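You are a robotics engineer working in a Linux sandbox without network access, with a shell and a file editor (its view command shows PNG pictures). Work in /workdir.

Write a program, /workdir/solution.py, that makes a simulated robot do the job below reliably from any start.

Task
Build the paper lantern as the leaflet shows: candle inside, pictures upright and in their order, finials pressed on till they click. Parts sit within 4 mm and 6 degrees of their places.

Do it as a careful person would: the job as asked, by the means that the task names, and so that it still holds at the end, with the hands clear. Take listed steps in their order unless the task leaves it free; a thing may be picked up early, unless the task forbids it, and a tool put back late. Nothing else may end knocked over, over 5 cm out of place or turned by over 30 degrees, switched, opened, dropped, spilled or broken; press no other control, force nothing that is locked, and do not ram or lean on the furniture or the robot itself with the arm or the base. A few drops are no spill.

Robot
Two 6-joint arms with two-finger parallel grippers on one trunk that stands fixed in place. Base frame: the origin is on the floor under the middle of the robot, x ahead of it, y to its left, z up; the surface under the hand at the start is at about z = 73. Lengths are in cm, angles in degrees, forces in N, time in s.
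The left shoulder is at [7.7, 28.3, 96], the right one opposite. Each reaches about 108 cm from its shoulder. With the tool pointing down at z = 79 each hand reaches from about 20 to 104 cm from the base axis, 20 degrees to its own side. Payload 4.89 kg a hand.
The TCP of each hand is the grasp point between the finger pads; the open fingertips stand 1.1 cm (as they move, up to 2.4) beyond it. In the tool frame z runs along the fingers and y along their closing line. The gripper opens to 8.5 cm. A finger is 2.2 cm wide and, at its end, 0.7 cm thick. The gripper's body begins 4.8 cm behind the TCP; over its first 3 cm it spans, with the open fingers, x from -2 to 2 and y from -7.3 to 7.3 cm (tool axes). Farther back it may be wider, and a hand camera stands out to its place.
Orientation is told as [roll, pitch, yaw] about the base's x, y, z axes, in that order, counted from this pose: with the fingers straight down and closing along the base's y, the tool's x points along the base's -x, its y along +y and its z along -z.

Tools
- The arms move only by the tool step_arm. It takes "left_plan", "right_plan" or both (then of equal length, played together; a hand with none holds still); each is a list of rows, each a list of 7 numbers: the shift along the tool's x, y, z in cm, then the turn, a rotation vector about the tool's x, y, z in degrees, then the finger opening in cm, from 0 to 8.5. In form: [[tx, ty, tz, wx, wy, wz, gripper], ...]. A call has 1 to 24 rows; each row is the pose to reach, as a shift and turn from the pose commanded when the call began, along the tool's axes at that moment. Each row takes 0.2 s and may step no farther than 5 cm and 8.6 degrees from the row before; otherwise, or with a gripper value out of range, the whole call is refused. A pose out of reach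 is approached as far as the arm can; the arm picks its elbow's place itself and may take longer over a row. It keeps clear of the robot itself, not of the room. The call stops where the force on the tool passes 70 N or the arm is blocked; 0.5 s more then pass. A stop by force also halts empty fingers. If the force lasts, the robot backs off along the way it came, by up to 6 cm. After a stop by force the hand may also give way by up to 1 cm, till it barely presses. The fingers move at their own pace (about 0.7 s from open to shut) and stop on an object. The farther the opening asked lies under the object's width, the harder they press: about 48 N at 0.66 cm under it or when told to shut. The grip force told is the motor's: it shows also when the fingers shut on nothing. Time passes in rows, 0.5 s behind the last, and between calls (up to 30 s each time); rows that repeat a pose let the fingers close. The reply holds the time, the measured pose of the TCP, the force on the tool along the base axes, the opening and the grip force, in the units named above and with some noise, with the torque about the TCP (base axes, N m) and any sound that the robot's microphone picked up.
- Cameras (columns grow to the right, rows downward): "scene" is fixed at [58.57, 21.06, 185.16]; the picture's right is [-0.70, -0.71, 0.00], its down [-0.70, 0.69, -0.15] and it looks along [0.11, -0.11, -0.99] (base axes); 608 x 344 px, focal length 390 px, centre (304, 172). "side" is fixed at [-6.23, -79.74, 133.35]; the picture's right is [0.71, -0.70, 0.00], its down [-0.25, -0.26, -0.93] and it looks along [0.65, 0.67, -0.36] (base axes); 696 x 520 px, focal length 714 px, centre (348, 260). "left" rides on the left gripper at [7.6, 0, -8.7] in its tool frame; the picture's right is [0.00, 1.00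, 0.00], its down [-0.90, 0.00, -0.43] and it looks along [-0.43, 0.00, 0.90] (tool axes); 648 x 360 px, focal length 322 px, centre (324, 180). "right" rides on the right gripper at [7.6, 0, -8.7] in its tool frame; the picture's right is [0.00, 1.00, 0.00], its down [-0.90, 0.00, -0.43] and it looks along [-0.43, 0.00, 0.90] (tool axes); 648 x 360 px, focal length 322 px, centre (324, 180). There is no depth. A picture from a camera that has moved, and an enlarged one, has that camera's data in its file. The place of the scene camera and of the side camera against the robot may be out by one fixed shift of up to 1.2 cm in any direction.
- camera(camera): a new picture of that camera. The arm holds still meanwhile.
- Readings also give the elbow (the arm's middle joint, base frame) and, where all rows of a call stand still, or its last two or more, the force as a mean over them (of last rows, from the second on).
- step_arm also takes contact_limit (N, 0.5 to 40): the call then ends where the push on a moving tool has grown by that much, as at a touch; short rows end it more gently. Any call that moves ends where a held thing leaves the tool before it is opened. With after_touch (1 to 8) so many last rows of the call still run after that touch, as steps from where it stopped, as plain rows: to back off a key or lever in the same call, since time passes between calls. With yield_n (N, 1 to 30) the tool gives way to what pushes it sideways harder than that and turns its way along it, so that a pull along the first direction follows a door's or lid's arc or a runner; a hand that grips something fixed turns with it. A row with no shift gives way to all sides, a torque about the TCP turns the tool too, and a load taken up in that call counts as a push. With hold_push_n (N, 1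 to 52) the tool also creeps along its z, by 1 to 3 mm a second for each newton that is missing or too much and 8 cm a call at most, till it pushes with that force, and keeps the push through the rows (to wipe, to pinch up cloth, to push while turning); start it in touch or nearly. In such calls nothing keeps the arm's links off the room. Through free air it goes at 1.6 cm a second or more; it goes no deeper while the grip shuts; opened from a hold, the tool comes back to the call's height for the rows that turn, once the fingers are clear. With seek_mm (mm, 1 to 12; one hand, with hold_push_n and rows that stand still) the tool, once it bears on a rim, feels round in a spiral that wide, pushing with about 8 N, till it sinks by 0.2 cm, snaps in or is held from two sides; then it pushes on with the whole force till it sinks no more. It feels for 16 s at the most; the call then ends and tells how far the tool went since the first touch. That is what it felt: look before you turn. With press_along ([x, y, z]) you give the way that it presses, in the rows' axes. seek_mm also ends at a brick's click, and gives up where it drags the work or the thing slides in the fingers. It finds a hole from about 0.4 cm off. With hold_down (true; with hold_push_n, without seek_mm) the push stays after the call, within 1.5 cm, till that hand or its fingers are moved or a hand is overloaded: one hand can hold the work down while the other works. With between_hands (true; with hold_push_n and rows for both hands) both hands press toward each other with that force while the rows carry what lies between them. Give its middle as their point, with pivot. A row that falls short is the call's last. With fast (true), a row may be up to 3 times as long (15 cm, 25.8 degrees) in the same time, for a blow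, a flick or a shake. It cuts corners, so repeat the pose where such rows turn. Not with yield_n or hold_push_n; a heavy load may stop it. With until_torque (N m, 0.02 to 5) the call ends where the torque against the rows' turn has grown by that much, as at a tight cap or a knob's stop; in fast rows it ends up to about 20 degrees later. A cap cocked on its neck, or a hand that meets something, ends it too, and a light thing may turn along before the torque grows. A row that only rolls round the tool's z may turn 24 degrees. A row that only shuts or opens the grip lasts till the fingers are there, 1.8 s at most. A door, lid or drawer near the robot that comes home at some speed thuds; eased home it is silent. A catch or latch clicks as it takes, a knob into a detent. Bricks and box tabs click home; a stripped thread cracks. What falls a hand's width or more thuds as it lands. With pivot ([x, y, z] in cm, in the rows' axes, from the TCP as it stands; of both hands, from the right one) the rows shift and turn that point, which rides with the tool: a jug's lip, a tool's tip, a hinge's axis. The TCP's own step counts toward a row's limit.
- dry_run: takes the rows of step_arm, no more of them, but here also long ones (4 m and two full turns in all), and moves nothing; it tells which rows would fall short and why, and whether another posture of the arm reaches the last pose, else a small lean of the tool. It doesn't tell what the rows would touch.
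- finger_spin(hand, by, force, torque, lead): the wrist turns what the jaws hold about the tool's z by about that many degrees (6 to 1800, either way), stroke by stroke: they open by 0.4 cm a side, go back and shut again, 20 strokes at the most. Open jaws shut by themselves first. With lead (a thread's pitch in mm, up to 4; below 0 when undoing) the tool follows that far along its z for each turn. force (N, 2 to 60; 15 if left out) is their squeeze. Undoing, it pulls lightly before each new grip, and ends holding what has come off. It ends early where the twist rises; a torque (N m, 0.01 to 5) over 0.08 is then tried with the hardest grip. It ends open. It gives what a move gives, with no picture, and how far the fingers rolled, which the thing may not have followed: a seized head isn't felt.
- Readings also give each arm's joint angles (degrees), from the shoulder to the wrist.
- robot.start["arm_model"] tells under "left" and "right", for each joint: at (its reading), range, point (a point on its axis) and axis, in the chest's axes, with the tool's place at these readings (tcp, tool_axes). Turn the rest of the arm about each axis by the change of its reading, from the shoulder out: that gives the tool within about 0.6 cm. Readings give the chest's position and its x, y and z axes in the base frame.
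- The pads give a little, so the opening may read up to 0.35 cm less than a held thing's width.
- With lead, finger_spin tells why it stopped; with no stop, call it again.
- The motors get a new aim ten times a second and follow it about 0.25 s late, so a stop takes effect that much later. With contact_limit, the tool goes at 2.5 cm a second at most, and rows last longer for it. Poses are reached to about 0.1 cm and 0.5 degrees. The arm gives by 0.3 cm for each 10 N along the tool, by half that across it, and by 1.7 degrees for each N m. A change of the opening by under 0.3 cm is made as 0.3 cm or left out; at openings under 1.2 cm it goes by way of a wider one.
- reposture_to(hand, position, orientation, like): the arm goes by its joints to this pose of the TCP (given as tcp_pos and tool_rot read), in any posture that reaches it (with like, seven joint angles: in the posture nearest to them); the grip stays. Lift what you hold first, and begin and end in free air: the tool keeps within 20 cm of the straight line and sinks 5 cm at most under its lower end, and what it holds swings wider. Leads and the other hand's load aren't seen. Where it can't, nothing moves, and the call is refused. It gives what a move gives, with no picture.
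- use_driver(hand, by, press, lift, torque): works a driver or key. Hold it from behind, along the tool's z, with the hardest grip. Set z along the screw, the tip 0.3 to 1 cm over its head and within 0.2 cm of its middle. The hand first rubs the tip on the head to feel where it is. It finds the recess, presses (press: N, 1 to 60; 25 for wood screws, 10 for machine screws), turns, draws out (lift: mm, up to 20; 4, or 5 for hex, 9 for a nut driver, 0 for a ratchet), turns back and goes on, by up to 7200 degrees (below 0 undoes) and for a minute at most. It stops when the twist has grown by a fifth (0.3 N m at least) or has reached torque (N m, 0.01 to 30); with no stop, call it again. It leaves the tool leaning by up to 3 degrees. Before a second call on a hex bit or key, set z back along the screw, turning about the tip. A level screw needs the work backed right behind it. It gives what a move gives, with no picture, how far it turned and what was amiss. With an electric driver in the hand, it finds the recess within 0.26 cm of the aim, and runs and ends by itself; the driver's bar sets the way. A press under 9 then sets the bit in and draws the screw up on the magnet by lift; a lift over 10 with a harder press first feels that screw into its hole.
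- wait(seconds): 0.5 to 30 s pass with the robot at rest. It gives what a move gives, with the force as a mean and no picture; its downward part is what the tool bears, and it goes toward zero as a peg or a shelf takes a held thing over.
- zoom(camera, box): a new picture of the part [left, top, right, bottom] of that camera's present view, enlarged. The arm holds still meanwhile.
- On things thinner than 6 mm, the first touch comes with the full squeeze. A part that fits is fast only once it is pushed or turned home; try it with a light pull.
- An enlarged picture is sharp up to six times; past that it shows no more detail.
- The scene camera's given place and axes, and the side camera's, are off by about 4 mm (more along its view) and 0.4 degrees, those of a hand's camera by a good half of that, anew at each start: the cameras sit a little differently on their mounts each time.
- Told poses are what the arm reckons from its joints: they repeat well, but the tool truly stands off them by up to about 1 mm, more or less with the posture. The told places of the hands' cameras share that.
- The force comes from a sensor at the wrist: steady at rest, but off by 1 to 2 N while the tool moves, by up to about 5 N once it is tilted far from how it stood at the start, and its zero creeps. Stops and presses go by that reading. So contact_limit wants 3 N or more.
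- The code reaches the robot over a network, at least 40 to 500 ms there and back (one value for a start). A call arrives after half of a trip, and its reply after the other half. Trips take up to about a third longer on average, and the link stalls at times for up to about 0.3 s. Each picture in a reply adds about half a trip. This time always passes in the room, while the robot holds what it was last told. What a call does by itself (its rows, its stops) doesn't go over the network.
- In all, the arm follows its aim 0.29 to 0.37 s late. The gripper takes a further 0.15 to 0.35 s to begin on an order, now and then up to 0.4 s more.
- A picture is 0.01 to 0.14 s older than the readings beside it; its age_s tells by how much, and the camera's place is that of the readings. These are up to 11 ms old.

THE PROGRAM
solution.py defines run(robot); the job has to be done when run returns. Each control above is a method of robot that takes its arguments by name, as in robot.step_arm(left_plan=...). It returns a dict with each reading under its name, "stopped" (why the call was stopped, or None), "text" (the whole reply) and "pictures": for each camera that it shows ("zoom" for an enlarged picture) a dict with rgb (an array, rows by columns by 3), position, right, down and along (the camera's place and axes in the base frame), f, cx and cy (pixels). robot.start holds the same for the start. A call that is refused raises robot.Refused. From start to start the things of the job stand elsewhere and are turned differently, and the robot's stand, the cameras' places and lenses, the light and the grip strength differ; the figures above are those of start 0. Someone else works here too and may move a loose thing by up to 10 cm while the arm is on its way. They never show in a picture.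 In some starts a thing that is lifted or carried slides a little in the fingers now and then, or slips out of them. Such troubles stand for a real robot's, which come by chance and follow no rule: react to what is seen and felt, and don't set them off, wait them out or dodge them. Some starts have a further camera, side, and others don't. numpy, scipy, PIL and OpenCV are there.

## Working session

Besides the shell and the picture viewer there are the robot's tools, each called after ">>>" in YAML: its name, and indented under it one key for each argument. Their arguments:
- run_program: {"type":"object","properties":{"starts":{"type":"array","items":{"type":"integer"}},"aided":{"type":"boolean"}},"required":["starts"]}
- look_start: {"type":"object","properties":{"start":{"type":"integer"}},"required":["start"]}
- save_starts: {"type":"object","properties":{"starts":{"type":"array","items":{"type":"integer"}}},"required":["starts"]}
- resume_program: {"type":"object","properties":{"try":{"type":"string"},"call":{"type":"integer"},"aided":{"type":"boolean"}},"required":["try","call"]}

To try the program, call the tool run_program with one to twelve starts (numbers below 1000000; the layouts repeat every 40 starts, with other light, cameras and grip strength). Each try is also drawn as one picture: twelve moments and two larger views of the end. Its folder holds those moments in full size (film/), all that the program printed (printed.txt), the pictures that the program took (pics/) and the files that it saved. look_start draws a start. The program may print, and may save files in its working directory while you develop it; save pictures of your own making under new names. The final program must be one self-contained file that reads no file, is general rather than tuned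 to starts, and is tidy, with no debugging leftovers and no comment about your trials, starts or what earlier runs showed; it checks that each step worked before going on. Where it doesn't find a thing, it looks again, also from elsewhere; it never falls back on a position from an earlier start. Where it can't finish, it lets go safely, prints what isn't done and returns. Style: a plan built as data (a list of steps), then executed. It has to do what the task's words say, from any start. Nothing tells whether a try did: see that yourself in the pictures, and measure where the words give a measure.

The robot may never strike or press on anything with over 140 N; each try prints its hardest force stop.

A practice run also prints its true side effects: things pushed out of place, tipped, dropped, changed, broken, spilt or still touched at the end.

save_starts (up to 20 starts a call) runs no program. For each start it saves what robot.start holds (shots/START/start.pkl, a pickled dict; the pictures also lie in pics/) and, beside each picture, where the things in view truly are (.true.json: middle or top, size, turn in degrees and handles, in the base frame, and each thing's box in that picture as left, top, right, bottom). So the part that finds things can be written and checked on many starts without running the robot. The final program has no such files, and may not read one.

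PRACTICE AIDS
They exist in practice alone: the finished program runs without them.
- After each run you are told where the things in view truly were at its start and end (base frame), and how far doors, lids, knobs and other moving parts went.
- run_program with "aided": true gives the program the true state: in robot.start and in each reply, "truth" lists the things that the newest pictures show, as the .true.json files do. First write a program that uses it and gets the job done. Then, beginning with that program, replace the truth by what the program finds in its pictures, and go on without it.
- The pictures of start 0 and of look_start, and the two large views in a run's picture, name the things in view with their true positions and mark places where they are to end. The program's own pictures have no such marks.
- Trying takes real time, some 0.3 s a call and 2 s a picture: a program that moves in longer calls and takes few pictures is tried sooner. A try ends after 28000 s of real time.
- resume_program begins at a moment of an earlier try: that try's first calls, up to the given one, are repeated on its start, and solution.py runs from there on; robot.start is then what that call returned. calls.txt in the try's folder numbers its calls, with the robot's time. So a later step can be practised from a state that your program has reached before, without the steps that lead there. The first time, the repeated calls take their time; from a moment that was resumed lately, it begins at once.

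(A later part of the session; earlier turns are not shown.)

View /workdir/dev/a.png

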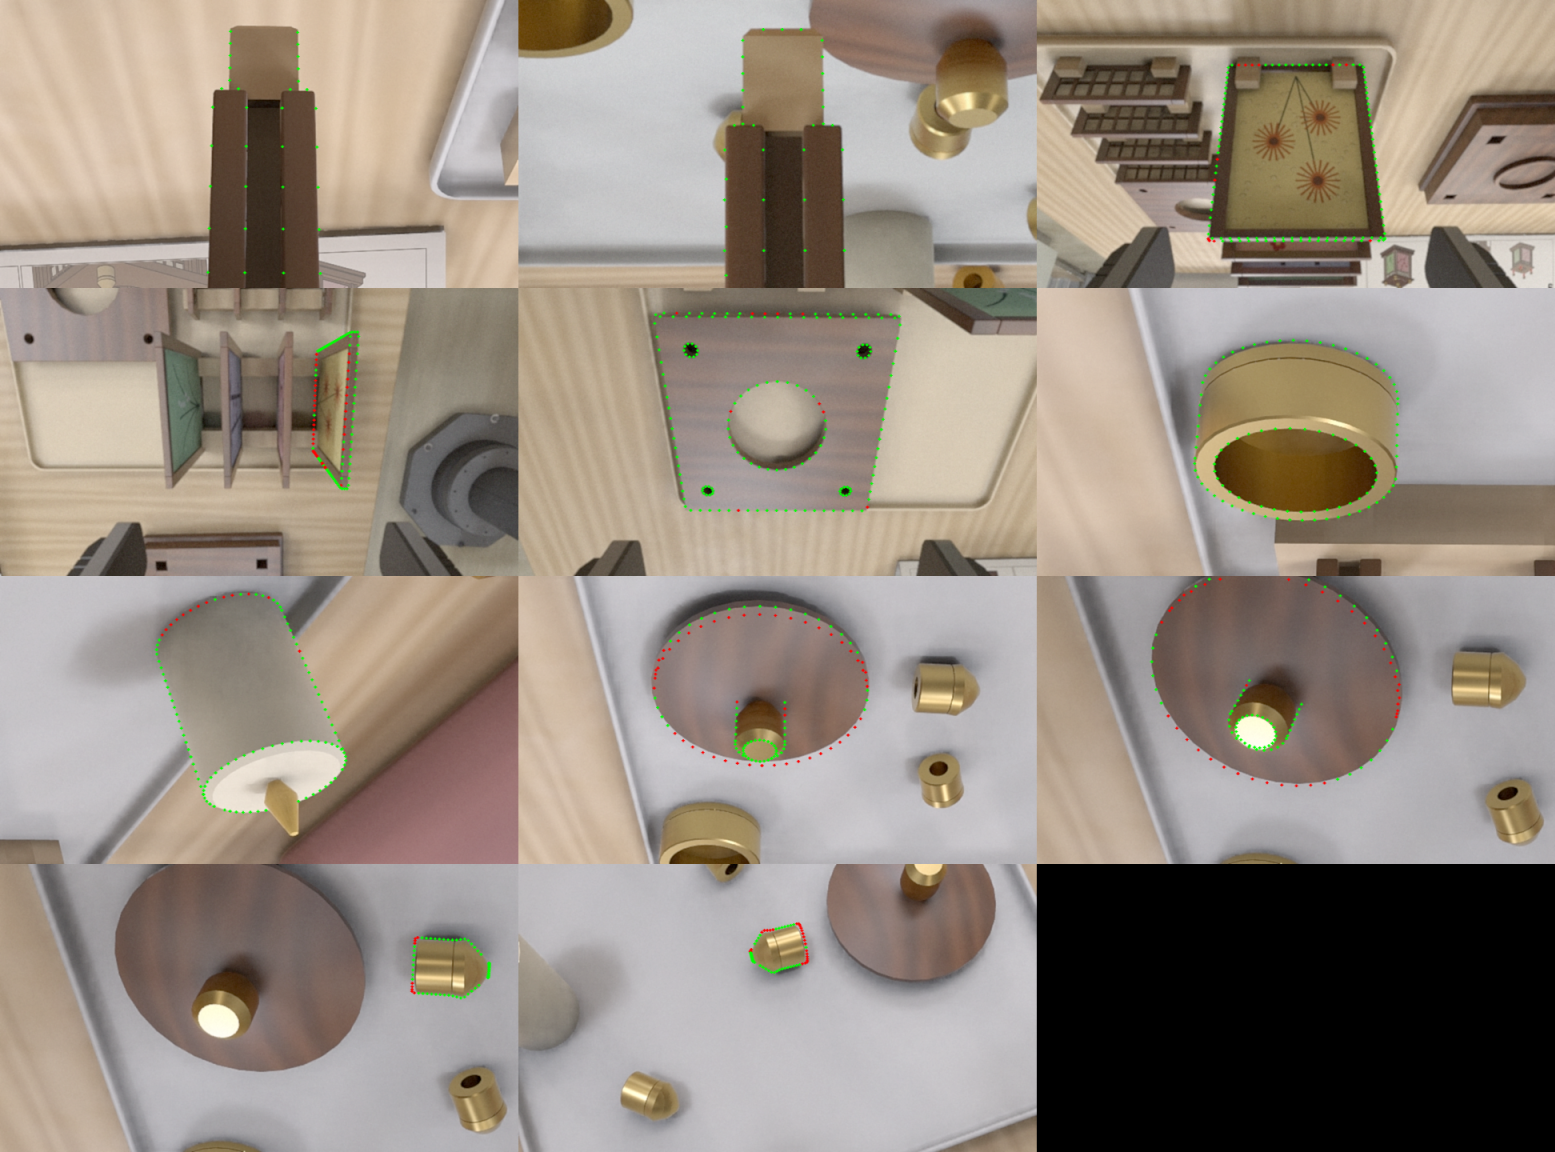

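```bash
cd /workdir && ls -la . src dev runs | head -80 && cat src/a_geometry.py
```

```text
.:
total 44
drwxr-xr-x  8 agent agent  4096 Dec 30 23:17 .
drwxr-xr-x 22 root  root   4096 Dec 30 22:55 ..
drwxr-xr-x  2 agent agent  4096 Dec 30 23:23 dev
drwxr-xr-x  2 agent agent  4096 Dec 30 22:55 pics
drwxr-xr-x 12 agent agent  4096 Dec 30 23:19 runs
drwxr-xr-x 42 agent agent  4096 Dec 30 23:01 shots
-rw-r--r--  1 agent agent 10650 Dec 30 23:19 solution.py
drwxr-xr-x  2 agent agent  4096 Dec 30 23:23 src
drwxr-xr-x  3 agent agent  4096 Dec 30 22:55 start0

dev:
total 19336
drwxr-xr-x 2 agent agent    4096 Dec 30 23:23 .
drwxr-xr-x 8 agent agent    4096 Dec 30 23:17 ..
-rw-r--r-- 1 agent agent 2089265 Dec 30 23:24 a.png
-rw-r--r-- 1 agent agent 2834364 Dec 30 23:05 b.png
-rw-r--r-- 1 agent agent    1569 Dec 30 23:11 ba.py
-rw-r--r-- 1 agent agent    5316 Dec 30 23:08 base.py
-rw-r--r-- 1 agent agent    2298 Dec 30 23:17 collect1.py
-rw-r--r-- 1 agent agent    1559 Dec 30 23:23 lib.py
-rw-r--r-- 1 agent agent 3770296 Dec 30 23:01 m0.png
-rw-r--r-- 1 agent agent 3717973 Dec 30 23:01 m10.png
-rw-r--r-- 1 agent agent 3607167 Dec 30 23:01 m20.png
-rw-r--r-- 1 agent agent 3720037 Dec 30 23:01 m30.png
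-rw-r--r-- 1 agent agent    1603 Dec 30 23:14 meas.py
-rw-r--r-- 1 agent agent     493 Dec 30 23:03 mont.py
-rw-r--r-- 1 agent agent     511 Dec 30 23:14 show.py
-rw-r--r-- 1 agent agent    1650 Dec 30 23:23 t1.py
-rw-r--r-- 1 agent agent    1906 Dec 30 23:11 vis0.py

runs:
total 48
drwxr-xr-x 12 agent agent 4096 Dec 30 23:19 .
drwxr-xr-x  8 agent agent 4096 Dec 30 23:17 ..
drwxr-xr-x  4 agent agent 4096 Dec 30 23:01 003_start0
drwxr-xr-x  4 agent agent 4096 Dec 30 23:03 004_start0
drwxr-xr-x  4 agent agent 4096 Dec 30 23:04 005_start0
drwxr-xr-x  4 agent agent 4096 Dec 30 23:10 006_start23
drwxr-xr-x  4 agent agent 4096 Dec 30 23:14 007_start23
drwxr-xr-x  4 agent agent 4096 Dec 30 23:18 008_start1
drwxr-xr-x  4 agent agent 4096 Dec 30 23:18 008_start13
drwxr-xr-x  4 agent agent 4096 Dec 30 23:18 008_start38
drwxr-xr-x  4 agent agent 4096 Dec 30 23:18 008_start9
drwxr-xr-x  4 agent agent 4096 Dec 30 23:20 009_start23

src:
total 40
drwxr-xr-x 2 agent agent  4096 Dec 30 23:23 .
drwxr-xr-x 8 agent agent  4096 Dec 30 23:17 ..
-rw-r--r-- 1 agent agent  6815 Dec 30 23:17 a_geometry.py
-rw-r--r-- 1 agent agent  9188 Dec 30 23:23 b_shapes.py
-rw-r--r-- 1 agent agent 10633 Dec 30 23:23 c_vision.py
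"""Builds the paper lantern of the leaflet with two arms.

One hand carries each part while the other hand's camera watches it, so that the part and
its seat are measured together just before they are joined.  Lengths are cm, angles degrees.
"""
import itertools
import math

import cv2
import numpy as np
from scipy.ndimage import gaussian_filter1d, map_coordinates, maximum_filter
from scipy.optimize import least_squares
from scipy.spatial.transform import Rotation

X, Y, Z = np.eye(3)


# ---------------------------------------------------------------- poses

def pose(position=(0, 0, 0), axes=None):
    T = np.eye(4)
    T[:3, 3] = position
    if axes is not None:
        T[:3, :3] = axes
    return T


def turn(axis, degrees):
    return pose(axes=Rotation.from_rotvec(np.multiply(axis, degrees), degrees=True).as_matrix())


def upright(position, yaw=0.0):
    return pose(position) @ turn(Z, yaw)


def nudge(six):
    """A small motion: three shifts, then a rotation vector."""
    return pose(six[:3], Rotation.from_rotvec(six[3:], degrees=True).as_matrix())


def inverse(T):
    return pose(-T[:3, :3].T @ T[:3, 3], T[:3, :3].T)


def difference(A, B):
    """The six numbers of the motion from A to B, in A's axes."""
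    D = inverse(A) @ B
    return np.r_[D[:3, 3], Rotation.from_matrix(D[:3, :3]).as_rotvec(degrees=True)]


def apart(A, B):
    six = difference(A, B)
    return np.linalg.norm(six[:3]), np.linalg.norm(six[3:])


def apply(T, points):
    return np.asarray(points, float) @ T[:3, :3].T + T[:3, 3]


def raised(T, height):
    return pose(Z * height) @ T


def yaw_of(T):
    return math.degrees(math.atan2(T[1, 0], T[0, 0]))


def tilt_of(T):
    return math.degrees(math.acos(min(1.0, max(-1.0, T[2, 2]))))


def unit(v):
    return v / (np.linalg.norm(v, axis=-1, keepdims=True) + 1e-12)


def direction(degrees):
    return np.array([math.cos(math.radians(degrees)), math.sin(math.radians(degrees)), 0.0])


FINGERS_DOWN = pose(axes=np.diag([-1.0, 1.0, -1.0]))


def hand_pose(position, yaw, lean=0.0, roll=0.0):
    """Fingers down, then leaning towards the heading yaw; a negative lean lifts the camera."""
    return upright(position, yaw) @ turn(X, roll) @ turn(Y, -lean) @ FINGERS_DOWN


# ---------------------------------------------------------------- the arms' build

SHOULDER = np.array([6.0, 42.0, 96.0])
UPPER_ARM, FOREARM, SIDE_STEP, WRIST, HAND = 42.5, 39.2, 13.4, 10.0, 24.2
JOINT_RANGE = np.array([[-120, 120], [-60, 105], [14, 150], [10, 255], [22, 158], [-171, 171]], float)
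MIRROR = {"left": np.eye(4), "right": np.diag([1.0, -1.0, 1.0, 1.0])}
CAMERA_SINE = 0.43
CAMERA_COSINE = math.sqrt(1 - CAMERA_SINE ** 2)
CAMERA = pose([7.6, 0, -8.7], np.array([[0, 1, 0], [-CAMERA_COSINE, 0, -CAMERA_SINE],
                                        [-CAMERA_SINE, 0, CAMERA_COSINE]]).T)
VIEW_SIZE, VIEW_FOCAL = np.array([648.0, 360.0]), 321.5


def cross(a, b):
    return np.array([a[1] * b[2] - a[2] * b[1], a[2] * b[0] - a[0] * b[2], a[0] * b[1] - a[1] * b[0]])


def forward(side, joints):
    """The tool's pose and the arm's links as balls (x, y, z, radius)."""
    q = np.radians(joints)
    out = np.array([math.cos(q[0]), -math.sin(q[0]), 0.0])
    across = cross(Z, out)

    def ray(angle):
        return Z * math.cos(angle) + out * math.sin(angle)

    bend = q[1] + q[2] - q[3] + math.pi / 2
    link = ray(bend)
    along = ray(bend + math.pi / 2) * math.sin(q[4]) - across * math.cos(q[4])
    elbow = SHOULDER + UPPER_ARM * ray(q[1])
    first = elbow + FOREARM * ray(q[1] + q[2])
    second = first - SIDE_STEP * across
    third = second + WRIST * link
    x = -link * math.cos(q[5]) + cross(along, link) * math.sin(q[5])
    T = pose(third + HAND * along, np.array([x, cross(along, x), along]).T)
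    balls = [(*(elbow + (first - elbow) * s), 5.0) for s in np.linspace(0, 1, 8)]
    balls += [(*(SHOULDER + (elbow - SHOULDER) * s - 13.7 * across), 7.0) for s in (0.5, 0.75, 1.0)]
    balls += [(*p, 4.8) for p in (first + 1.5 * across, (first + second) / 2, second, second - 2 * link,
                                  (second + third) / 2, third, third - 2 * along)]
    M = MIRROR[side]
    return M @ T @ M, np.array(balls) @ M


def joints_for(side, T):
    """The elbow-up joint angles that reach T with some room to spare, or None."""
    T = MIRROR[side] @ T @ MIRROR[side]
    x, along = T[:3, 0], T[:3, 2]
    third = T[:3, 3] - HAND * along - SHOULDER
    spread = math.hypot(third[0], third[1])
    if spread < SIDE_STEP + 1:
        return None
    heading = math.atan2(third[1], third[0]) + math.asin(SIDE_STEP / spread)
    out = np.array([math.cos(heading), math.sin(heading), 0.0])
    bend = math.atan2(-along[2], along @ out)
    link = Z * math.cos(bend) + out * math.sin(bend)
    first = third - WRIST * link
    reach, rise = first @ out, first[2]
    cosine = (reach ** 2 + rise ** 2 - UPPER_ARM ** 2 - FOREARM ** 2) / (2 * UPPER_ARM * FOREARM)
    if abs(cosine) > 1:
        return None
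    elbow = math.acos(cosine)
    lift = math.atan2(reach, rise) - math.atan2(FOREARM * math.sin(elbow), UPPER_ARM + FOREARM * cosine)
    q = np.degrees([-heading, lift, elbow, lift + elbow + math.pi / 2 - bend,
                    math.acos(min(1.0, max(-1.0, -along @ cross(Z, out)))),
                    math.atan2(x @ cross(along, link), -x @ link)])
    return q if np.all((q >= JOINT_RANGE[:, 0]) & (q <= JOINT_RANGE[:, 1])) else None


def fingertip(opening):
    """How far the fingertips stand beyond the TCP at this opening."""
    return 2.4 - 5.7 * (1 - math.sqrt(1 - ((opening / 2 - 0.6) / 5.7) ** 2))


def hand_balls(opening):
    """The gripper and its camera as balls in the tool's frame."""
    half, tip = opening / 2, fingertip(opening)
    balls = [(8.3, 0, -9.8, 2.0), (5.4, 0, -11.3, 1.0), (-3.9, 0, -9.6, 1.9)]
    balls += [(0, 0, z, 3.9) for z in (-11.5, -14.5, -17.5, -20.5)]
    balls += [(2.5 * math.cos(a), 2.5 * math.sin(a), -9.2, 1.4) for a in np.arange(8) * math.pi / 4]
    balls += [(0, y, -6.8, 2.1) for y in (-2, 0, 2)]
    for s in (-1, 1):
        balls += [(x, s * (half + 0.35), tip - 0.35, 0.35) for x in (-0.72, 0, 0.72)]
        balls += [(x, s * (half + 0.55), tip - z, 0.55) for x in (-0.55, 0.55) for z in (1.3, 2.2, 3.1)]
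        knuckle, elbow = np.array([half + 1.5, tip - 4.9]), np.array([5.3 + 0.1 * half, -7.2 - 0.2 * half])
        balls += [(0, s * y, z, 1.35) for y, z in np.linspace(knuckle, elbow, 4)]
        balls += [(x, s * y, z, 0.7) for x in (-1.25, 1.25)
                  for y, z in np.linspace([half + 0.7, tip - 4.6], [1.6, -6.5], 3)]
    return np.array(balls)


def moved_balls(T, balls):
    return np.c_[apply(T, balls[:, :3]), balls[:, 3]]


def ball_gap(a, b):
    return (np.linalg.norm(a[:, None, :3] - b[None, :, :3], axis=2) - a[:, 3:] - b[:, 3]).min()
```

```bash
cd /workdir && cat src/b_shapes.py src/c_vision.py
```

```text
# ---------------------------------------------------------------- shapes

def block(x, y, z):
    """A solid between three pairs of bounds: middle, half sizes, corner radius."""
    low, high = np.array([x, y, z], float).T
    return [*(low + high) / 2, *(high - low) / 2, 0.0]


def drum(radius, z):
    return [0, 0, (z[0] + z[1]) / 2, radius, radius, (z[1] - z[0]) / 2, radius]


def edge_row(point, tangent, face, other_face, smooth=False, shade=0):
    """A point of an edge between two faces; shade is -1 where it is darker beyond the first."""
    return [*point, *tangent, *face, *other_face, float(smooth), shade]


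def spaced(half, spacing):
    count = max(1, round(2 * half / spacing))
    return (np.arange(count) + 0.5) / count * 2 * half - half


def block_edges(solid, spacing=0.5, keep=lambda point, axis: True):
    middle, half, axes, rows = np.array(solid[:3]), solid[3:6], np.eye(3), []
    for k in range(3):
        i, j = (k + 1) % 3, (k + 2) % 3
        for a, b, s in itertools.product((-1, 1), (-1, 1), spaced(half[k], spacing)):
            point = middle + a * half[i] * axes[i] + b * half[j] * axes[j] + s * axes[k]
            if keep(point, k):
                rows.append(edge_row(point, axes[k], a * axes[i], b * axes[j]))
    return rows


def lathe_edges(profile, spacing=0.3, facets=48, creases=()):
    """The edges of a turned body; the profile runs upward over its outside as (radius, height)."""
    profile, rows, step = np.array(profile, float), [], 360 / facets
    runs = np.diff(profile, axis=0)
    normals = unit(np.c_[runs[:, 1], -runs[:, 0]])

    def spun(pair, angle):
        return pair[0] * direction(angle) + pair[1] * Z

    for angle in np.arange(facets) * step:
        for k, (run, normal) in enumerate(zip(runs, normals)):
            if k and profile[k, 0] > 0:
                rows.append(edge_row(spun(profile[k], angle), direction(angle + 90), spun(normals[k - 1], angle),
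                                     spun(normal, angle), smooth=k not in creases))
            if run[1] > 0.2:
                rows += [edge_row(spun(profile[k] + run / 2 + s * unit(run), angle), spun(unit(run), angle),
                                  spun(normal, angle - step / 2), spun(normal, angle + step / 2), smooth=True)
                         for s in spaced(np.linalg.norm(run) / 2, spacing)]
    return rows


def round_hole(x, y, z, radius, count, shade=0):
    return [edge_row(np.array([x, y, z]) + radius * direction(a), direction(a + 90), Z, -direction(a), shade=shade)
            for a in np.arange(count) * 360 / count]


def square_hole(x, y, z, half):
    return [edge_row(np.array([x, y, z]) + half * (direction(a) + s * direction(a + 90)), direction(a + 90),
                     Z, -direction(a), shade=-1) for a in (0, 90, 180, 270) for s in (-0.6, -0.2, 0.2, 0.6)]


class Shape:
    """A body's solids, which block hands and sight, and the edges that a camera can see of it."""

    def __init__(self, solids, edges=()):
        self.solids = np.array(solids, float)
        self.edges = np.array(edges, float).reshape(-1, 14)
        corners = np.array(list(itertools.product((-1, 1), repeat=3)))
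        low = (self.solids[:, :3] - self.solids[:, 3:6]).min(0)
        high = (self.solids[:, :3] + self.solids[:, 3:6]).max(0)
        self.middle = (low + high) / 2
        self.corners = self.middle + corners * (high - low) / 2

    def balls(self):
        """Balls that cover the body while it is carried."""
        rows = []
        for solid in self.solids:
            radius = max(0.8, min(solid[3:6]))
            spans = [np.linspace(-max(h - radius, 0), max(h - radius, 0), max(1, math.ceil(h / radius - 0.01)))
                     for h in solid[3:6]]
            rows += [(*(solid[:3] + p), radius) for p in itertools.product(*spans)]
        return np.array(rows)


PITCH, DECK, TENON, POST_TOP, PIN_TOP = 5.5, 3.0, 1.8, 18.8, 21.0
PANEL_HEIGHT, STRIP_HEIGHT = 13.4, 3.4
CORNERS = [(PITCH, PITCH), (-PITCH, PITCH), (-PITCH, -PITCH), (PITCH, -PITCH)]


def plinth_shape():
    foot, body = block((-8, 8), (-8, 8), (0, 1.2)), block((-7.5, 7.5), (-7.5, 7.5), (1.2, DECK))
    edges = block_edges(foot, 1.6, lambda p, k: p[2] > 1.1) + block_edges(body, 1.0, lambda p, k: p[2] > DECK - 0.1)
    return Shape([foot, body, drum(3.0, (DECK, DECK + 0.7))],
                 edges + [row for x, y in CORNERS for row in square_hole(x, y, DECK, 0.635)])


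def post_shape():
    ribs = [block(x, y, (TENON, POST_TOP)) for x in ((-0.9, -0.31), (0.31, 0.9)) for y in ((-0.9, -0.31), (0.31, 0.9))]
    tenon = block((-0.625, 0.625), (-0.625, 0.625), (0.1, TENON))
    edges = block_edges(tenon, 0.3, lambda p, k: k == 2)
    edges += [edge_row(0.52 * direction(a) + s * direction(a + 90), direction(a + 90), unit(direction(a) - Z), -Z, True)
              for a in (0, 90, 180, 270) for s in (-0.3, 0, 0.3)]
    for rib in ribs:
        edges += block_edges(rib, 0.8, lambda p, k: k == 2 and max(abs(p[:2])) > 0.8)
        edges += block_edges(rib, 0.3, lambda p, k: k < 2 and (p[2] > TENON + 1 or max(abs(p[:2])) > 0.8))
    edges += lathe_edges([(0.39, POST_TOP), (0.39, PIN_TOP - 0.2), (0.27, PIN_TOP), (0, PIN_TOP)], 0.3, 16, creases=(2,))
    core, pin = block((-0.4, 0.4), (-0.4, 0.4), (TENON, POST_TOP)), drum(0.39, (POST_TOP, PIN_TOP))
    return Shape(ribs + [core, tenon, pin], edges)


def pane_shape(height):
    body = block((-5, 5), (-0.25, 0.25), (0, height))
    return Shape([body], block_edges(body, 0.5, lambda p, k: k != 1) + block_edges(body, 0.17, lambda p, k: k == 1))


def frame_shape():
    body = block((-7.5, 7.5), (-7.5, 7.5), (0, 1))
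    return Shape([body], block_edges(body, 0.8) + round_hole(0, 0, 1, 3.5, 32)
                 + [row for x, y in CORNERS for row in round_hole(x, y, 1, 0.43, 10, shade=-1)])


FINIAL_RADIUS, FINIAL_LENGTH = 1.0, 2.5
PLINTH, POST, FRAME = plinth_shape(), post_shape(), frame_shape()
PANEL, STRIP = pane_shape(PANEL_HEIGHT), pane_shape(STRIP_HEIGHT)
HOLDER = Shape([drum(2.5, (0, 2.2))],
               lathe_edges([(0, 0), (2.48, 0), (2.48, 2.18), (0, 2.18)]) + round_hole(0, 0, 2.2, 2.0, 36))
CANDLE = Shape([drum(1.9, (0, 6.0)), drum(0.35, (6.0, 8.0))],
               lathe_edges([(0, 0), (1.9, 0), (1.9, 5.85), (1.75, 6.0), (0, 6.0)], creases=(2,)))
FINIAL = Shape([drum(0.95, (0, 1.9)), drum(0.6, (1.9, FINIAL_LENGTH))],
               lathe_edges([(0, 0), (0.92, 0), (0.92, 1.3), (FINIAL_RADIUS, 1.7), (0.25, FINIAL_LENGTH),
                            (0, FINIAL_LENGTH)], 0.15, 36))
LID_PLUG, LID_TOP, KNOB_TOP = 0.8, 1.2, 3.7
LID = Shape([drum(3.4, (0, LID_PLUG)), drum(4.0, (LID_PLUG, LID_TOP)), drum(0.9, (LID_TOP, KNOB_TOP))],
            lathe_edges([(0, LID_PLUG), (4.0, LID_PLUG), (4.0, LID_TOP), (0, LID_TOP)], creases=(2,))
            + lathe_edges([(0.9, LID_TOP), (0.9, KNOB_TOP - 0.3), (0.6, KNOB_TOP), (0, KNOB_TOP)], 0.3, 24, creases=(2,)))


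class Thing:
    def __init__(self, name, shape, T):
        self.name, self.shape, self.T = name, shape, T

    def middle(self):
        return apply(self.T, self.shape.middle)

    def corners(self):
        return apply(self.T, self.shape.corners)


class Solids:
    """The solids of some things where they stand, for tests of room and of sight."""

    def __init__(self, things):
        rows = [(inverse(t.T @ pose(s[:3])), s[3:6], s[6]) for t in things for s in t.shape.solids]
        self.into = np.array([r[0] for r in rows]).reshape(-1, 4, 4)
        self.half = np.array([r[1] for r in rows]).reshape(-1, 1, 3)
        self.radius = np.array([r[2] for r in rows]).reshape(-1, 1)

    def local(self, points):
        return points @ self.into[:, :3, :3].transpose(0, 2, 1) + self.into[:, None, :3, 3]

    def gap(self, balls):
        """The least distance between any of the balls and any solid."""
        over = np.abs(self.local(balls[:, :3])) - self.half
        x, y, z = over[..., 0] + self.radius, over[..., 1] + self.radius, over[..., 2]
        flat = np.hypot(np.maximum(x, 0), np.maximum(y, 0)) + np.minimum(np.maximum(x, y), 0) - self.radius
        distance = np.hypot(np.maximum(flat, 0), np.maximum(z, 0)) + np.minimum(np.maximum(flat, z), 0)
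        return (distance - balls[:, 3]).min(initial=99.0)

    def hide(self, points, eye, grow=0.0):
        """For each point, whether a solid stands between it and the eye."""
        start = self.local(points)
        run = self.local(eye[None]) - start
        run[np.abs(run) < 1e-9] = 1e-9
        half = self.half + grow - 0.3 * self.radius[..., None] * (X + Y) * (grow < 0)
        a, b = (-half - start) / run, (half - start) / run
        enter, leave = np.minimum(a, b).max(2), np.maximum(a, b).min(2)
        return ((enter < leave) & (leave > 0) & (enter < 1)).any(0)


def balls_hide(balls, points, eye, grow=0.15):
    balls = balls[np.linalg.norm(balls[:, :3] - eye, axis=1) > balls[:, 3] + 1.0]
    run = points - eye
    length = np.linalg.norm(run, axis=1, keepdims=True)
    centres = balls[:, :3] - eye
    along = run / length @ centres.T
    nearest = np.clip(along, 0, length)
    return ((centres ** 2).sum(1) - 2 * along * nearest + nearest ** 2 < (balls[:, 3] + grow) ** 2).any(1)


# ---------------------------------------------------------------- fitting shapes to pictures

class Picture:
    """A hand camera's picture, with the robot's own parts that stood in view as balls."""

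    def __init__(self, arm, data, position, robot_balls):
        self.arm, self.balls = arm, robot_balls
        self.rgb = np.asarray(data["rgb"], np.float32)
        self.focal, self.centre = data["f"], np.array([data["cx"], data["cy"]])
        axes = Rotation.from_matrix(np.column_stack([data["right"], data["down"], data["along"]])).as_matrix()
        self.hand = pose(position, axes @ CAMERA[:3, :3].T)

    def camera(self):
        return self.hand @ CAMERA @ self.arm.mount

    def pixels(self, points):
        seen = apply(inverse(self.camera()), points)
        return self.centre + self.focal * seen[..., :2] / np.maximum(seen[..., 2:], 0.01)

    def covers(self, points, border=3):
        uv = self.pixels(points)
        return np.all((uv > border) & (uv < np.array(self.rgb.shape[1::-1]) - border), axis=-1)

    def colours(self, points):
        """The colours at a two-dimensional array of points."""
        uv = np.clip(self.pixels(points) - 0.5, -9, 9999).astype(np.float32)
        return cv2.remap(self.rgb, uv[..., 0], uv[..., 1], cv2.INTER_LINEAR, borderMode=cv2.BORDER_REPLICATE)


class Trace:
    """The edges that one picture should show of some things, and the contrast found across them."""

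    def __init__(self, picture, things, others, reach):
        self.picture = picture
        eye = picture.camera()[:3, 3]
        rows = np.vstack([np.c_[apply(t.T, t.shape.edges[:, :3]),
                                (t.shape.edges[:, 3:12].reshape(-1, 3) @ t.T[:3, :3].T).reshape(-1, 9),
                                t.shape.edges[:, 12:]] for t in things])
        sight = unit(eye - rows[:, :3])
        first, second = (sight * rows[:, 6:9]).sum(1), (sight * rows[:, 9:12]).sum(1)
        keep = np.where(rows[:, 12] > 0, first * second < 0, np.maximum(first, second) > 0.02)
        keep &= picture.covers(rows[:, :3]) & (np.abs((sight * rows[:, 3:6]).sum(1)) < 0.985)
        rows, sight = rows[keep], sight[keep]
        lifted = rows[:, :3] + 0.03 * (rows[:, 6:9] + rows[:, 9:12])
        keep = ~(Solids(things).hide(lifted, eye, -0.02) | others.hide(lifted + 0.2 * sight, eye)
                 | balls_hide(picture.balls, rows[:, :3], eye))
        rows, sight = rows[keep], sight[keep]
        self.points, self.count = rows[:, :3], len(rows)
        self.across = unit(np.cross(sight, rows[:, 3:6]))
        self.across *= np.where((self.across * (rows[:, 9:12] + 1e-3 * rows[:, 6:9])).sum(1) < 0, -1, 1)[:, None]
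        if self.count:
            self.grain = np.median(np.linalg.norm(eye - self.points, axis=1)) / picture.focal
            self.scan(np.cross(sight, self.across), rows[:, 13], reach)

    def scan(self, along, shade, reach):
        self.step = max(0.5 * self.grain, reach / 150)
        self.middle = math.ceil((reach + 4 * self.grain) / self.step)
        self.offsets = np.arange(-self.middle, self.middle + 1) * self.step
        line = self.points[:, None] + self.offsets[None, :, None] * self.across[:, None]
        width = max(1.5 * self.grain, 0.04)
        profile = np.mean([self.picture.colours(line + s * width * along[:, None]) for s in (-1, -0.5, 0, 0.5, 1)], 0)
        blur = max(0.9 * self.grain, 0.018) / self.step
        slope = gaussian_filter1d(profile, blur, axis=1, order=1) * blur * 2.5
        self.slope = np.where(shade[:, None] == 0, np.linalg.norm(slope, axis=2) / 1.73,
                              np.maximum(slope.mean(2) * shade[:, None], 0))
        self.slope *= self.picture.covers(line, 1)
        level = gaussian_filter1d(profile.mean(2), 2 * blur, axis=1) + 25
        self.contrast = np.tanh(self.slope / level / 0.16)

    def rates(self, frame):
        """How far each edge moves across itself for each of the six motions in this frame."""
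        arm, across = (self.points - frame[:3, 3]) @ frame[:3, :3], self.across @ frame[:3, :3]
        return np.c_[across, np.radians(np.cross(arm, across))]

    def peaks(self, window):
        """For each edge, the offset of the clearest contrast near it, and how clear that is."""
        window = max(window, 1.2 * self.grain)
        slope = self.slope
        crest = np.zeros(slope.shape, bool)
        crest[:, 1:-1] = (slope[:, 1:-1] > slope[:, :-2]) & (slope[:, 1:-1] >= slope[:, 2:])
        merit = crest * self.contrast * np.exp(-0.5 * (self.offsets / window) ** 2)
        i, k = np.arange(self.count), np.clip(merit.argmax(1), 1, slope.shape[1] - 2)
        before, at, after = slope[i, k - 1], slope[i, k], slope[i, k + 1]
        fine = 0.5 * (before - after) / np.minimum(before - 2 * at + after, -1e-6)
        return self.offsets[k] + self.step * np.clip(fine, -1, 1), self.contrast[i, k] * crest[i, k]

    def weighed_peaks(self, window):
        offsets, clear = self.peaks(window)
        return offsets, clear ** 2 / (1 + (offsets / max(window, self.grain)) ** 2) ** 2

    def agreement(self):
        offsets, clear = self.peaks(0.05)
        return float(np.mean(np.minimum(clear / 0.5, 1) * (np.abs(offsets) < max(0.06, 0.9 * self.grain))))


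def traces(pictures, things, others, reach):
    found = [Trace(picture, things, others, reach) for picture in pictures]
    return [trace for trace in found if trace.count >= 6]


def shifted(things, frame, six):
    motion = frame @ nudge(six) @ inverse(frame)
    return [Thing(t.name, t.shape, motion @ t.T) for t in things]


def best_guess(found, frame, spread):
    """The motion within the spread that lays the most edges on contrast."""
    rates = [trace.rates(frame) for trace in found]
    random = np.random.default_rng(0)
    scale = np.sqrt(np.mean(np.vstack(rates) ** 2, axis=0))
    guesses, span = np.zeros((1, 6)), spread.copy()
    for children, keep in ((4000, 24), (160, 12), (160, 6), (160, 1)):
        guesses = np.vstack([guesses, (guesses[:, None] + span * random.uniform(-1, 1, (len(guesses), children, 6)))
                             .reshape(-1, 6)])
        guesses = np.clip(guesses, -spread, spread)
        slack = 0.09 * np.linalg.norm(span * scale)
        merit = -0.03 * ((guesses / np.maximum(spread, 1e-6)) ** 2).sum(1)
        for trace, rate in zip(found, rates):
            contrast = gaussian_filter1d(maximum_filter(trace.contrast, (1, 1 + 2 * int(slack / trace.step))),
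                                         max(0.5, slack / trace.step), axis=1)
            contrast -= contrast.mean(1, keepdims=True)
            contrast[:, [0, -1]] = 0
            k = np.clip(np.rint(guesses @ rate.T / trace.step) + trace.middle, 0, 2 * trace.middle).astype(int)
            merit += contrast[np.arange(trace.count), k].sum(1) / sum(t.count for t in found)
        guesses, span = guesses[np.argsort(-merit)[:keep]], span / 2.5
    return guesses[0]


def fit(pictures, things, others, frame, spread, search=None):
    """Moves the things as one body till their edges lie on those in the pictures.

    spread holds the likely size of the six motions in the frame, and search the range that is
    tried first.  Gives the motion, as a pose to put before theirs, and the share of edges that agree.
    """
    spread, six = np.array(spread, float), np.zeros(6)
    if search is not None:
        search = np.array(search, float)
        size = max(np.linalg.norm(t.corners() - frame[:3, 3], axis=1).max() for t in things)
        for span in (search, search / 4):
            reach = np.linalg.norm(span[:3]) + 0.6 * size * math.radians(np.linalg.norm(span[3:]))
            found = traces(pictures, shifted(things, frame, six), others, reach)
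            if found:
                six += best_guess(found, pose(frame[:3, :3] @ six[:3]) @ frame, span)
    for window in (0.12, 0.08, 0.05, 0.035, 0.035):
        found = traces(pictures, shifted(things, frame, six), others, 3 * window)
        if not found:
            return np.eye(4), 0.0
        rates, offsets, weights = [], [], []
        for trace in found:
            offset, weight = trace.weighed_peaks(window)
            rates.append(trace.rates(pose(frame[:3, :3] @ six[:3]) @ frame) * spread)
            offsets.append(offset)
            weights.append(weight * min(1.0, 40 / trace.count) / (0.04 ** 2 + trace.grain ** 2))
        rate, offset, weight = np.vstack(rates), np.concatenate(offsets), np.concatenate(weights)
        normal = rate.T @ (rate * weight[:, None]) + np.eye(6)
        six += spread * np.linalg.solve(normal, rate.T @ (weight * offset) - six / np.maximum(spread, 1e-6))
    agreement = np.average([t.agreement() for t in found], weights=[min(t.count, 60) for t in found])
    return frame @ nudge(six) @ inverse(frame), float(agreement)


def calibrate(pictures, plinth, others):
    """Finds how each camera sits on its mount, and the plinth, from many views of the plinth."""
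    arms = list({picture.arm: 0 for picture in pictures})
    spread = np.r_[[5, 5, 0.3, 0, 0, 10], np.tile([0.3, 0.3, 0.3, 0.3, 0.3, 0.3], len(arms))]
    total = np.zeros(len(spread))
    for turn_number in range(7):
        rates, offsets, weights = [], [], []
        for picture in pictures:
            seen = Thing(plinth.name, plinth.shape, plinth.T)
            if turn_number < 2:
                motion, _ = fit([picture], [seen], others, seen.T, [1, 1, 1, 0, 0, 2], [1, 1, 0.5, 0, 0, 2])
                seen.T = motion @ seen.T
            for trace in traces([picture], [seen], others, 0.3):
                offset, weight = trace.weighed_peaks(0.08)
                offset += ((trace.points - apply(plinth.T @ inverse(seen.T), trace.points)) * trace.across).sum(1)
                rate = np.zeros((trace.count, len(spread)))
                column = 6 + 6 * arms.index(picture.arm)
                rate[:, :6], rate[:, column:column + 6] = trace.rates(plinth.T), -trace.rates(picture.camera())
                rates.append(rate * spread)
                offsets.append(offset)
                weights.append(weight / 0.08 ** 2)
        rate, offset, weight = np.vstack(rates), np.concatenate(offsets), np.concatenate(weights)
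        normal = rate.T @ (rate * weight[:, None]) + np.eye(len(spread))
        step = spread * np.linalg.solve(normal, rate.T @ (weight * offset) - total / np.maximum(spread, 1e-6))
        total += step
        plinth.T = plinth.T @ nudge(step[:6])
        for k, arm in enumerate(arms):
            arm.mount = arm.mount @ nudge(step[6 + 6 * k:12 + 6 * k])
    return min(trace.agreement() for trace in traces(pictures, [plinth], others, 0.2))
```

```bash
cd /workdir && cat dev/lib.py dev/t1.py dev/collect1.py
```

```text
import glob, pickle, sys, time
for f in sorted(glob.glob('/workdir/src/[a-z]_*.py')):
    exec(compile(open(f).read(), f, 'exec'), globals())
class FakeArm:
    def __init__(s, side): s.side = side; s.mount = np.eye(4)
def load_old(path, arms=None):
    arms = arms or {s: FakeArm(s) for s in ('left', 'right')}
    out = []
    for c in pickle.load(open(path, 'rb')):
        b = moved_balls(pose(c['tp'], c['tR']), hand_balls(min(8.5, c['opening'])))
        out.append(Picture(arms[c['side']], c, c['tp'], b))
    return out, arms
def overlay(pic, things, others=None, gamma=0.7):
    im = np.ascontiguousarray((255 * (pic.rgb / 255) ** gamma).astype(np.uint8))
    t = Trace(pic, things, others or Solids([]), 0.2)
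    if t.count:
        off, clear = t.peaks(0.05)
        for uv, o, c in zip(pic.pixels(t.points), off, clear):
            good = c > 0.25 and abs(o) < max(0.06, 0.9 * t.grain)
            cv2.circle(im, (int((uv[0] - .5) * 16), int((uv[1] - .5) * 16)), 20, (0, 255, 0) if good else (255, 0, 0), -1, cv2.LINE_AA, 4)
    return im
def montage(ims, cols=3, scale=1.0, out='/workdir/dev/a.png'):
    ims = list(ims)
    while len(ims) % cols: ims.append(ims[0] * 0)
    M = np.vstack([np.hstack(ims[k:k + cols]) for k in range(0, len(ims), cols)])
    if scale != 1: M = cv2.resize(M, None, fx=scale, fy=scale, interpolation=cv2.INTER_AREA)
    cv2.imwrite(out, M[:, :, ::-1])
def show6(T): return np.round(np.r_[T[:3, 3], Rotation.from_matrix(T[:3, :3]).as_euler('xyz', degrees=True)], 2)
np.set_printoptions(suppress=True, linewidth=200)
exec(open('/workdir/dev/lib.py').read())
P,arms=load_old('/workdir/runs/006_start23/shots.pkl')
N=Solids([])
for idx in ([1,2,5,6,8,12,13,14,15,20],list(range(22))):
    for a in arms.values(): a.mount=np.eye(4)
    pl=Thing('p',PLINTH,upright([76.9,-2.5,73],4))
    t=time.time(); q=calibrate([P[i] for i in idx],pl,N); print(q,time.time()-t,show6(pl.T),[np.round(difference(CAMERA,CAMERA@a.mount),3) for a in arms.values()])
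    print(np.round([ [*difference(pl.T,fit([p],[pl],N,pl.T,[1,1,0,0,0,2])[0]@pl.T)[[0,1,5]]] for p in P],2).T)
A,_=load_old('/workdir/runs/007_start23/shots.pkl',arms); B,_=load_old('/workdir/runs/009_start23/shots.pkl',arms)
ims=[]
def test(name,shape,T,pics,spread,search,frame=None):
    th=Thing(name,shape,T); t=time.time()
    M,q=fit(pics,[th],N,pose(th.middle()) if frame is None else frame,spread,search); th.T=M@th.T
    print(name,show6(th.T),round(q,2),round(time.time()-t,2)); ims.extend(overlay(p,[th]) for p in pics[:2]); return th
test('post',POST,upright([80.3,10,81.2],0),[A[5],A[14],A[16]],[1,.1,1,.3,5,1],[1,0,1,0,6,0])
test('panel',PANEL,upright([67.4,-26.5,73.4],-84),[A[10],A[12]],[1,1,.2,2,2,3],[1,1,0,0,0,4])
test('frame',FRAME,upright([89,-36.5,74.4],-84),[A[13]],[1,1,.2,0,0,3],[1,1,0,0,0,4])
test('holder',HOLDER,upright([86.4,20.1,73.4]),[B[5],B[2]][:1],[1,1,.2,0,0,0],[1,1,0,0,0,0])
test('candle',CANDLE,upright([76.4,42.1,73.4]),[B[6],B[3]][:1],[1,1,.2,0,0,0],[1,1,0,0,0,0])
test('lid',LID,upright([75,23.3,73.4]),[B[4],B[1]],[1,1,.2,0,0,0],[1,1,0,0,0,0])
test('finial',FINIAL,upright([75,28.7,74.35],80)@turn(Y,90),[B[1],B[10],B[4]],[1,1,.2,3,3,10],[.5,.5,0,0,0,15])
montage(ims[:12],3,0.8)
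import pickle
class DArm:
    def __init__(s, robot, side):
        s.robot, s.side = robot, side; s.take(robot.start); s.aim = s.T.copy(); s.g = 8.5; s.shots=[]
    def take(s, r):
        s.r = r
        s.T = pose(r[s.side+"_tcp_pos"], Rotation.from_euler("xyz", r[s.side+"_tool_rot"], degrees=True).as_matrix()) @ FINGERS_DOWN
    def play(s, P, g=None, **kw):
        s.g = s.g if g is None else g
        for k in range(0, len(P), 24):
            rows = [[*map(float, difference(s.aim, T)), s.g] for T in P[k:k+24]]
            r = s.robot.step_arm(**{s.side+"_plan": rows}, **kw); s.take(r); s.aim = P[k:k+24][-1]
            if r["stopped"] or apart(s.aim, s.T)[0] > 0.6:
                print("STOP", r["stopped"], apart(s.aim, s.T)); s.aim = s.T.copy(); break
        return r
    def line(s, T, g=None, step=4.5, hold=0, **kw):
        d = difference(s.aim, T); n = max(1, math.ceil(max(np.linalg.norm(d[:3])/step, np.linalg.norm(d[3:])/8)))
        return s.play([s.aim @ nudge(d*k/n) for k in list(range(1,n+1))+[n]*hold], g, **kw)
    def swing(s, T, g=None):
        a = np.delete(s.r[s.side+"_joint angles"], 2); b = joints_for(s.side, T); assert b is not None, T
        n = 1
        while True:
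            P = [s.aim] + [forward(s.side, a+(b-a)*k/n)[0] for k in range(1, n+1)]
            if all(apart(x,y)[0] < 4.6 and apart(x,y)[1] < 8.2 for x,y in zip(P,P[1:])): break
            n += 1
        return s.play(P[1:]+P[-1:], g)
    def view(s, P, yaw, lean, dist, up=8):
        H = hand_pose([0,0,0], yaw, lean)
        T = pose(np.array(P) - apply(H @ CAMERA, [0, -dist*math.sin(math.radians(up)), dist*math.cos(math.radians(up))])) @ H
        if joints_for(s.side, T) is None: print("skip", P, yaw, lean); return False
        s.swing(T); return True
    def shot(s, P=None, k=1, tag=""):
        if k == 1: c = s.robot.camera(camera=s.side)["pictures"][s.side]
        else:
            d = apply(inverse(s.T @ CAMERA), P); u, v = 324+321.5*d[0]/d[2], 180+321.5*d[1]/d[2]
            w, h = 324/k, 180/k; u = min(max(u,w),648-w); v = min(max(v,h),360-h)
            c = s.robot.zoom(camera=s.side, box=[u-w,v-h,u+w,v+h])["pictures"]["zoom"]
        s.shots.append(dict(c, tp=s.T[:3,3].copy(), tR=s.T[:3,:3].copy(), side=s.side, tag=tag, opening=s.r[s.side+"_opening"]))
```

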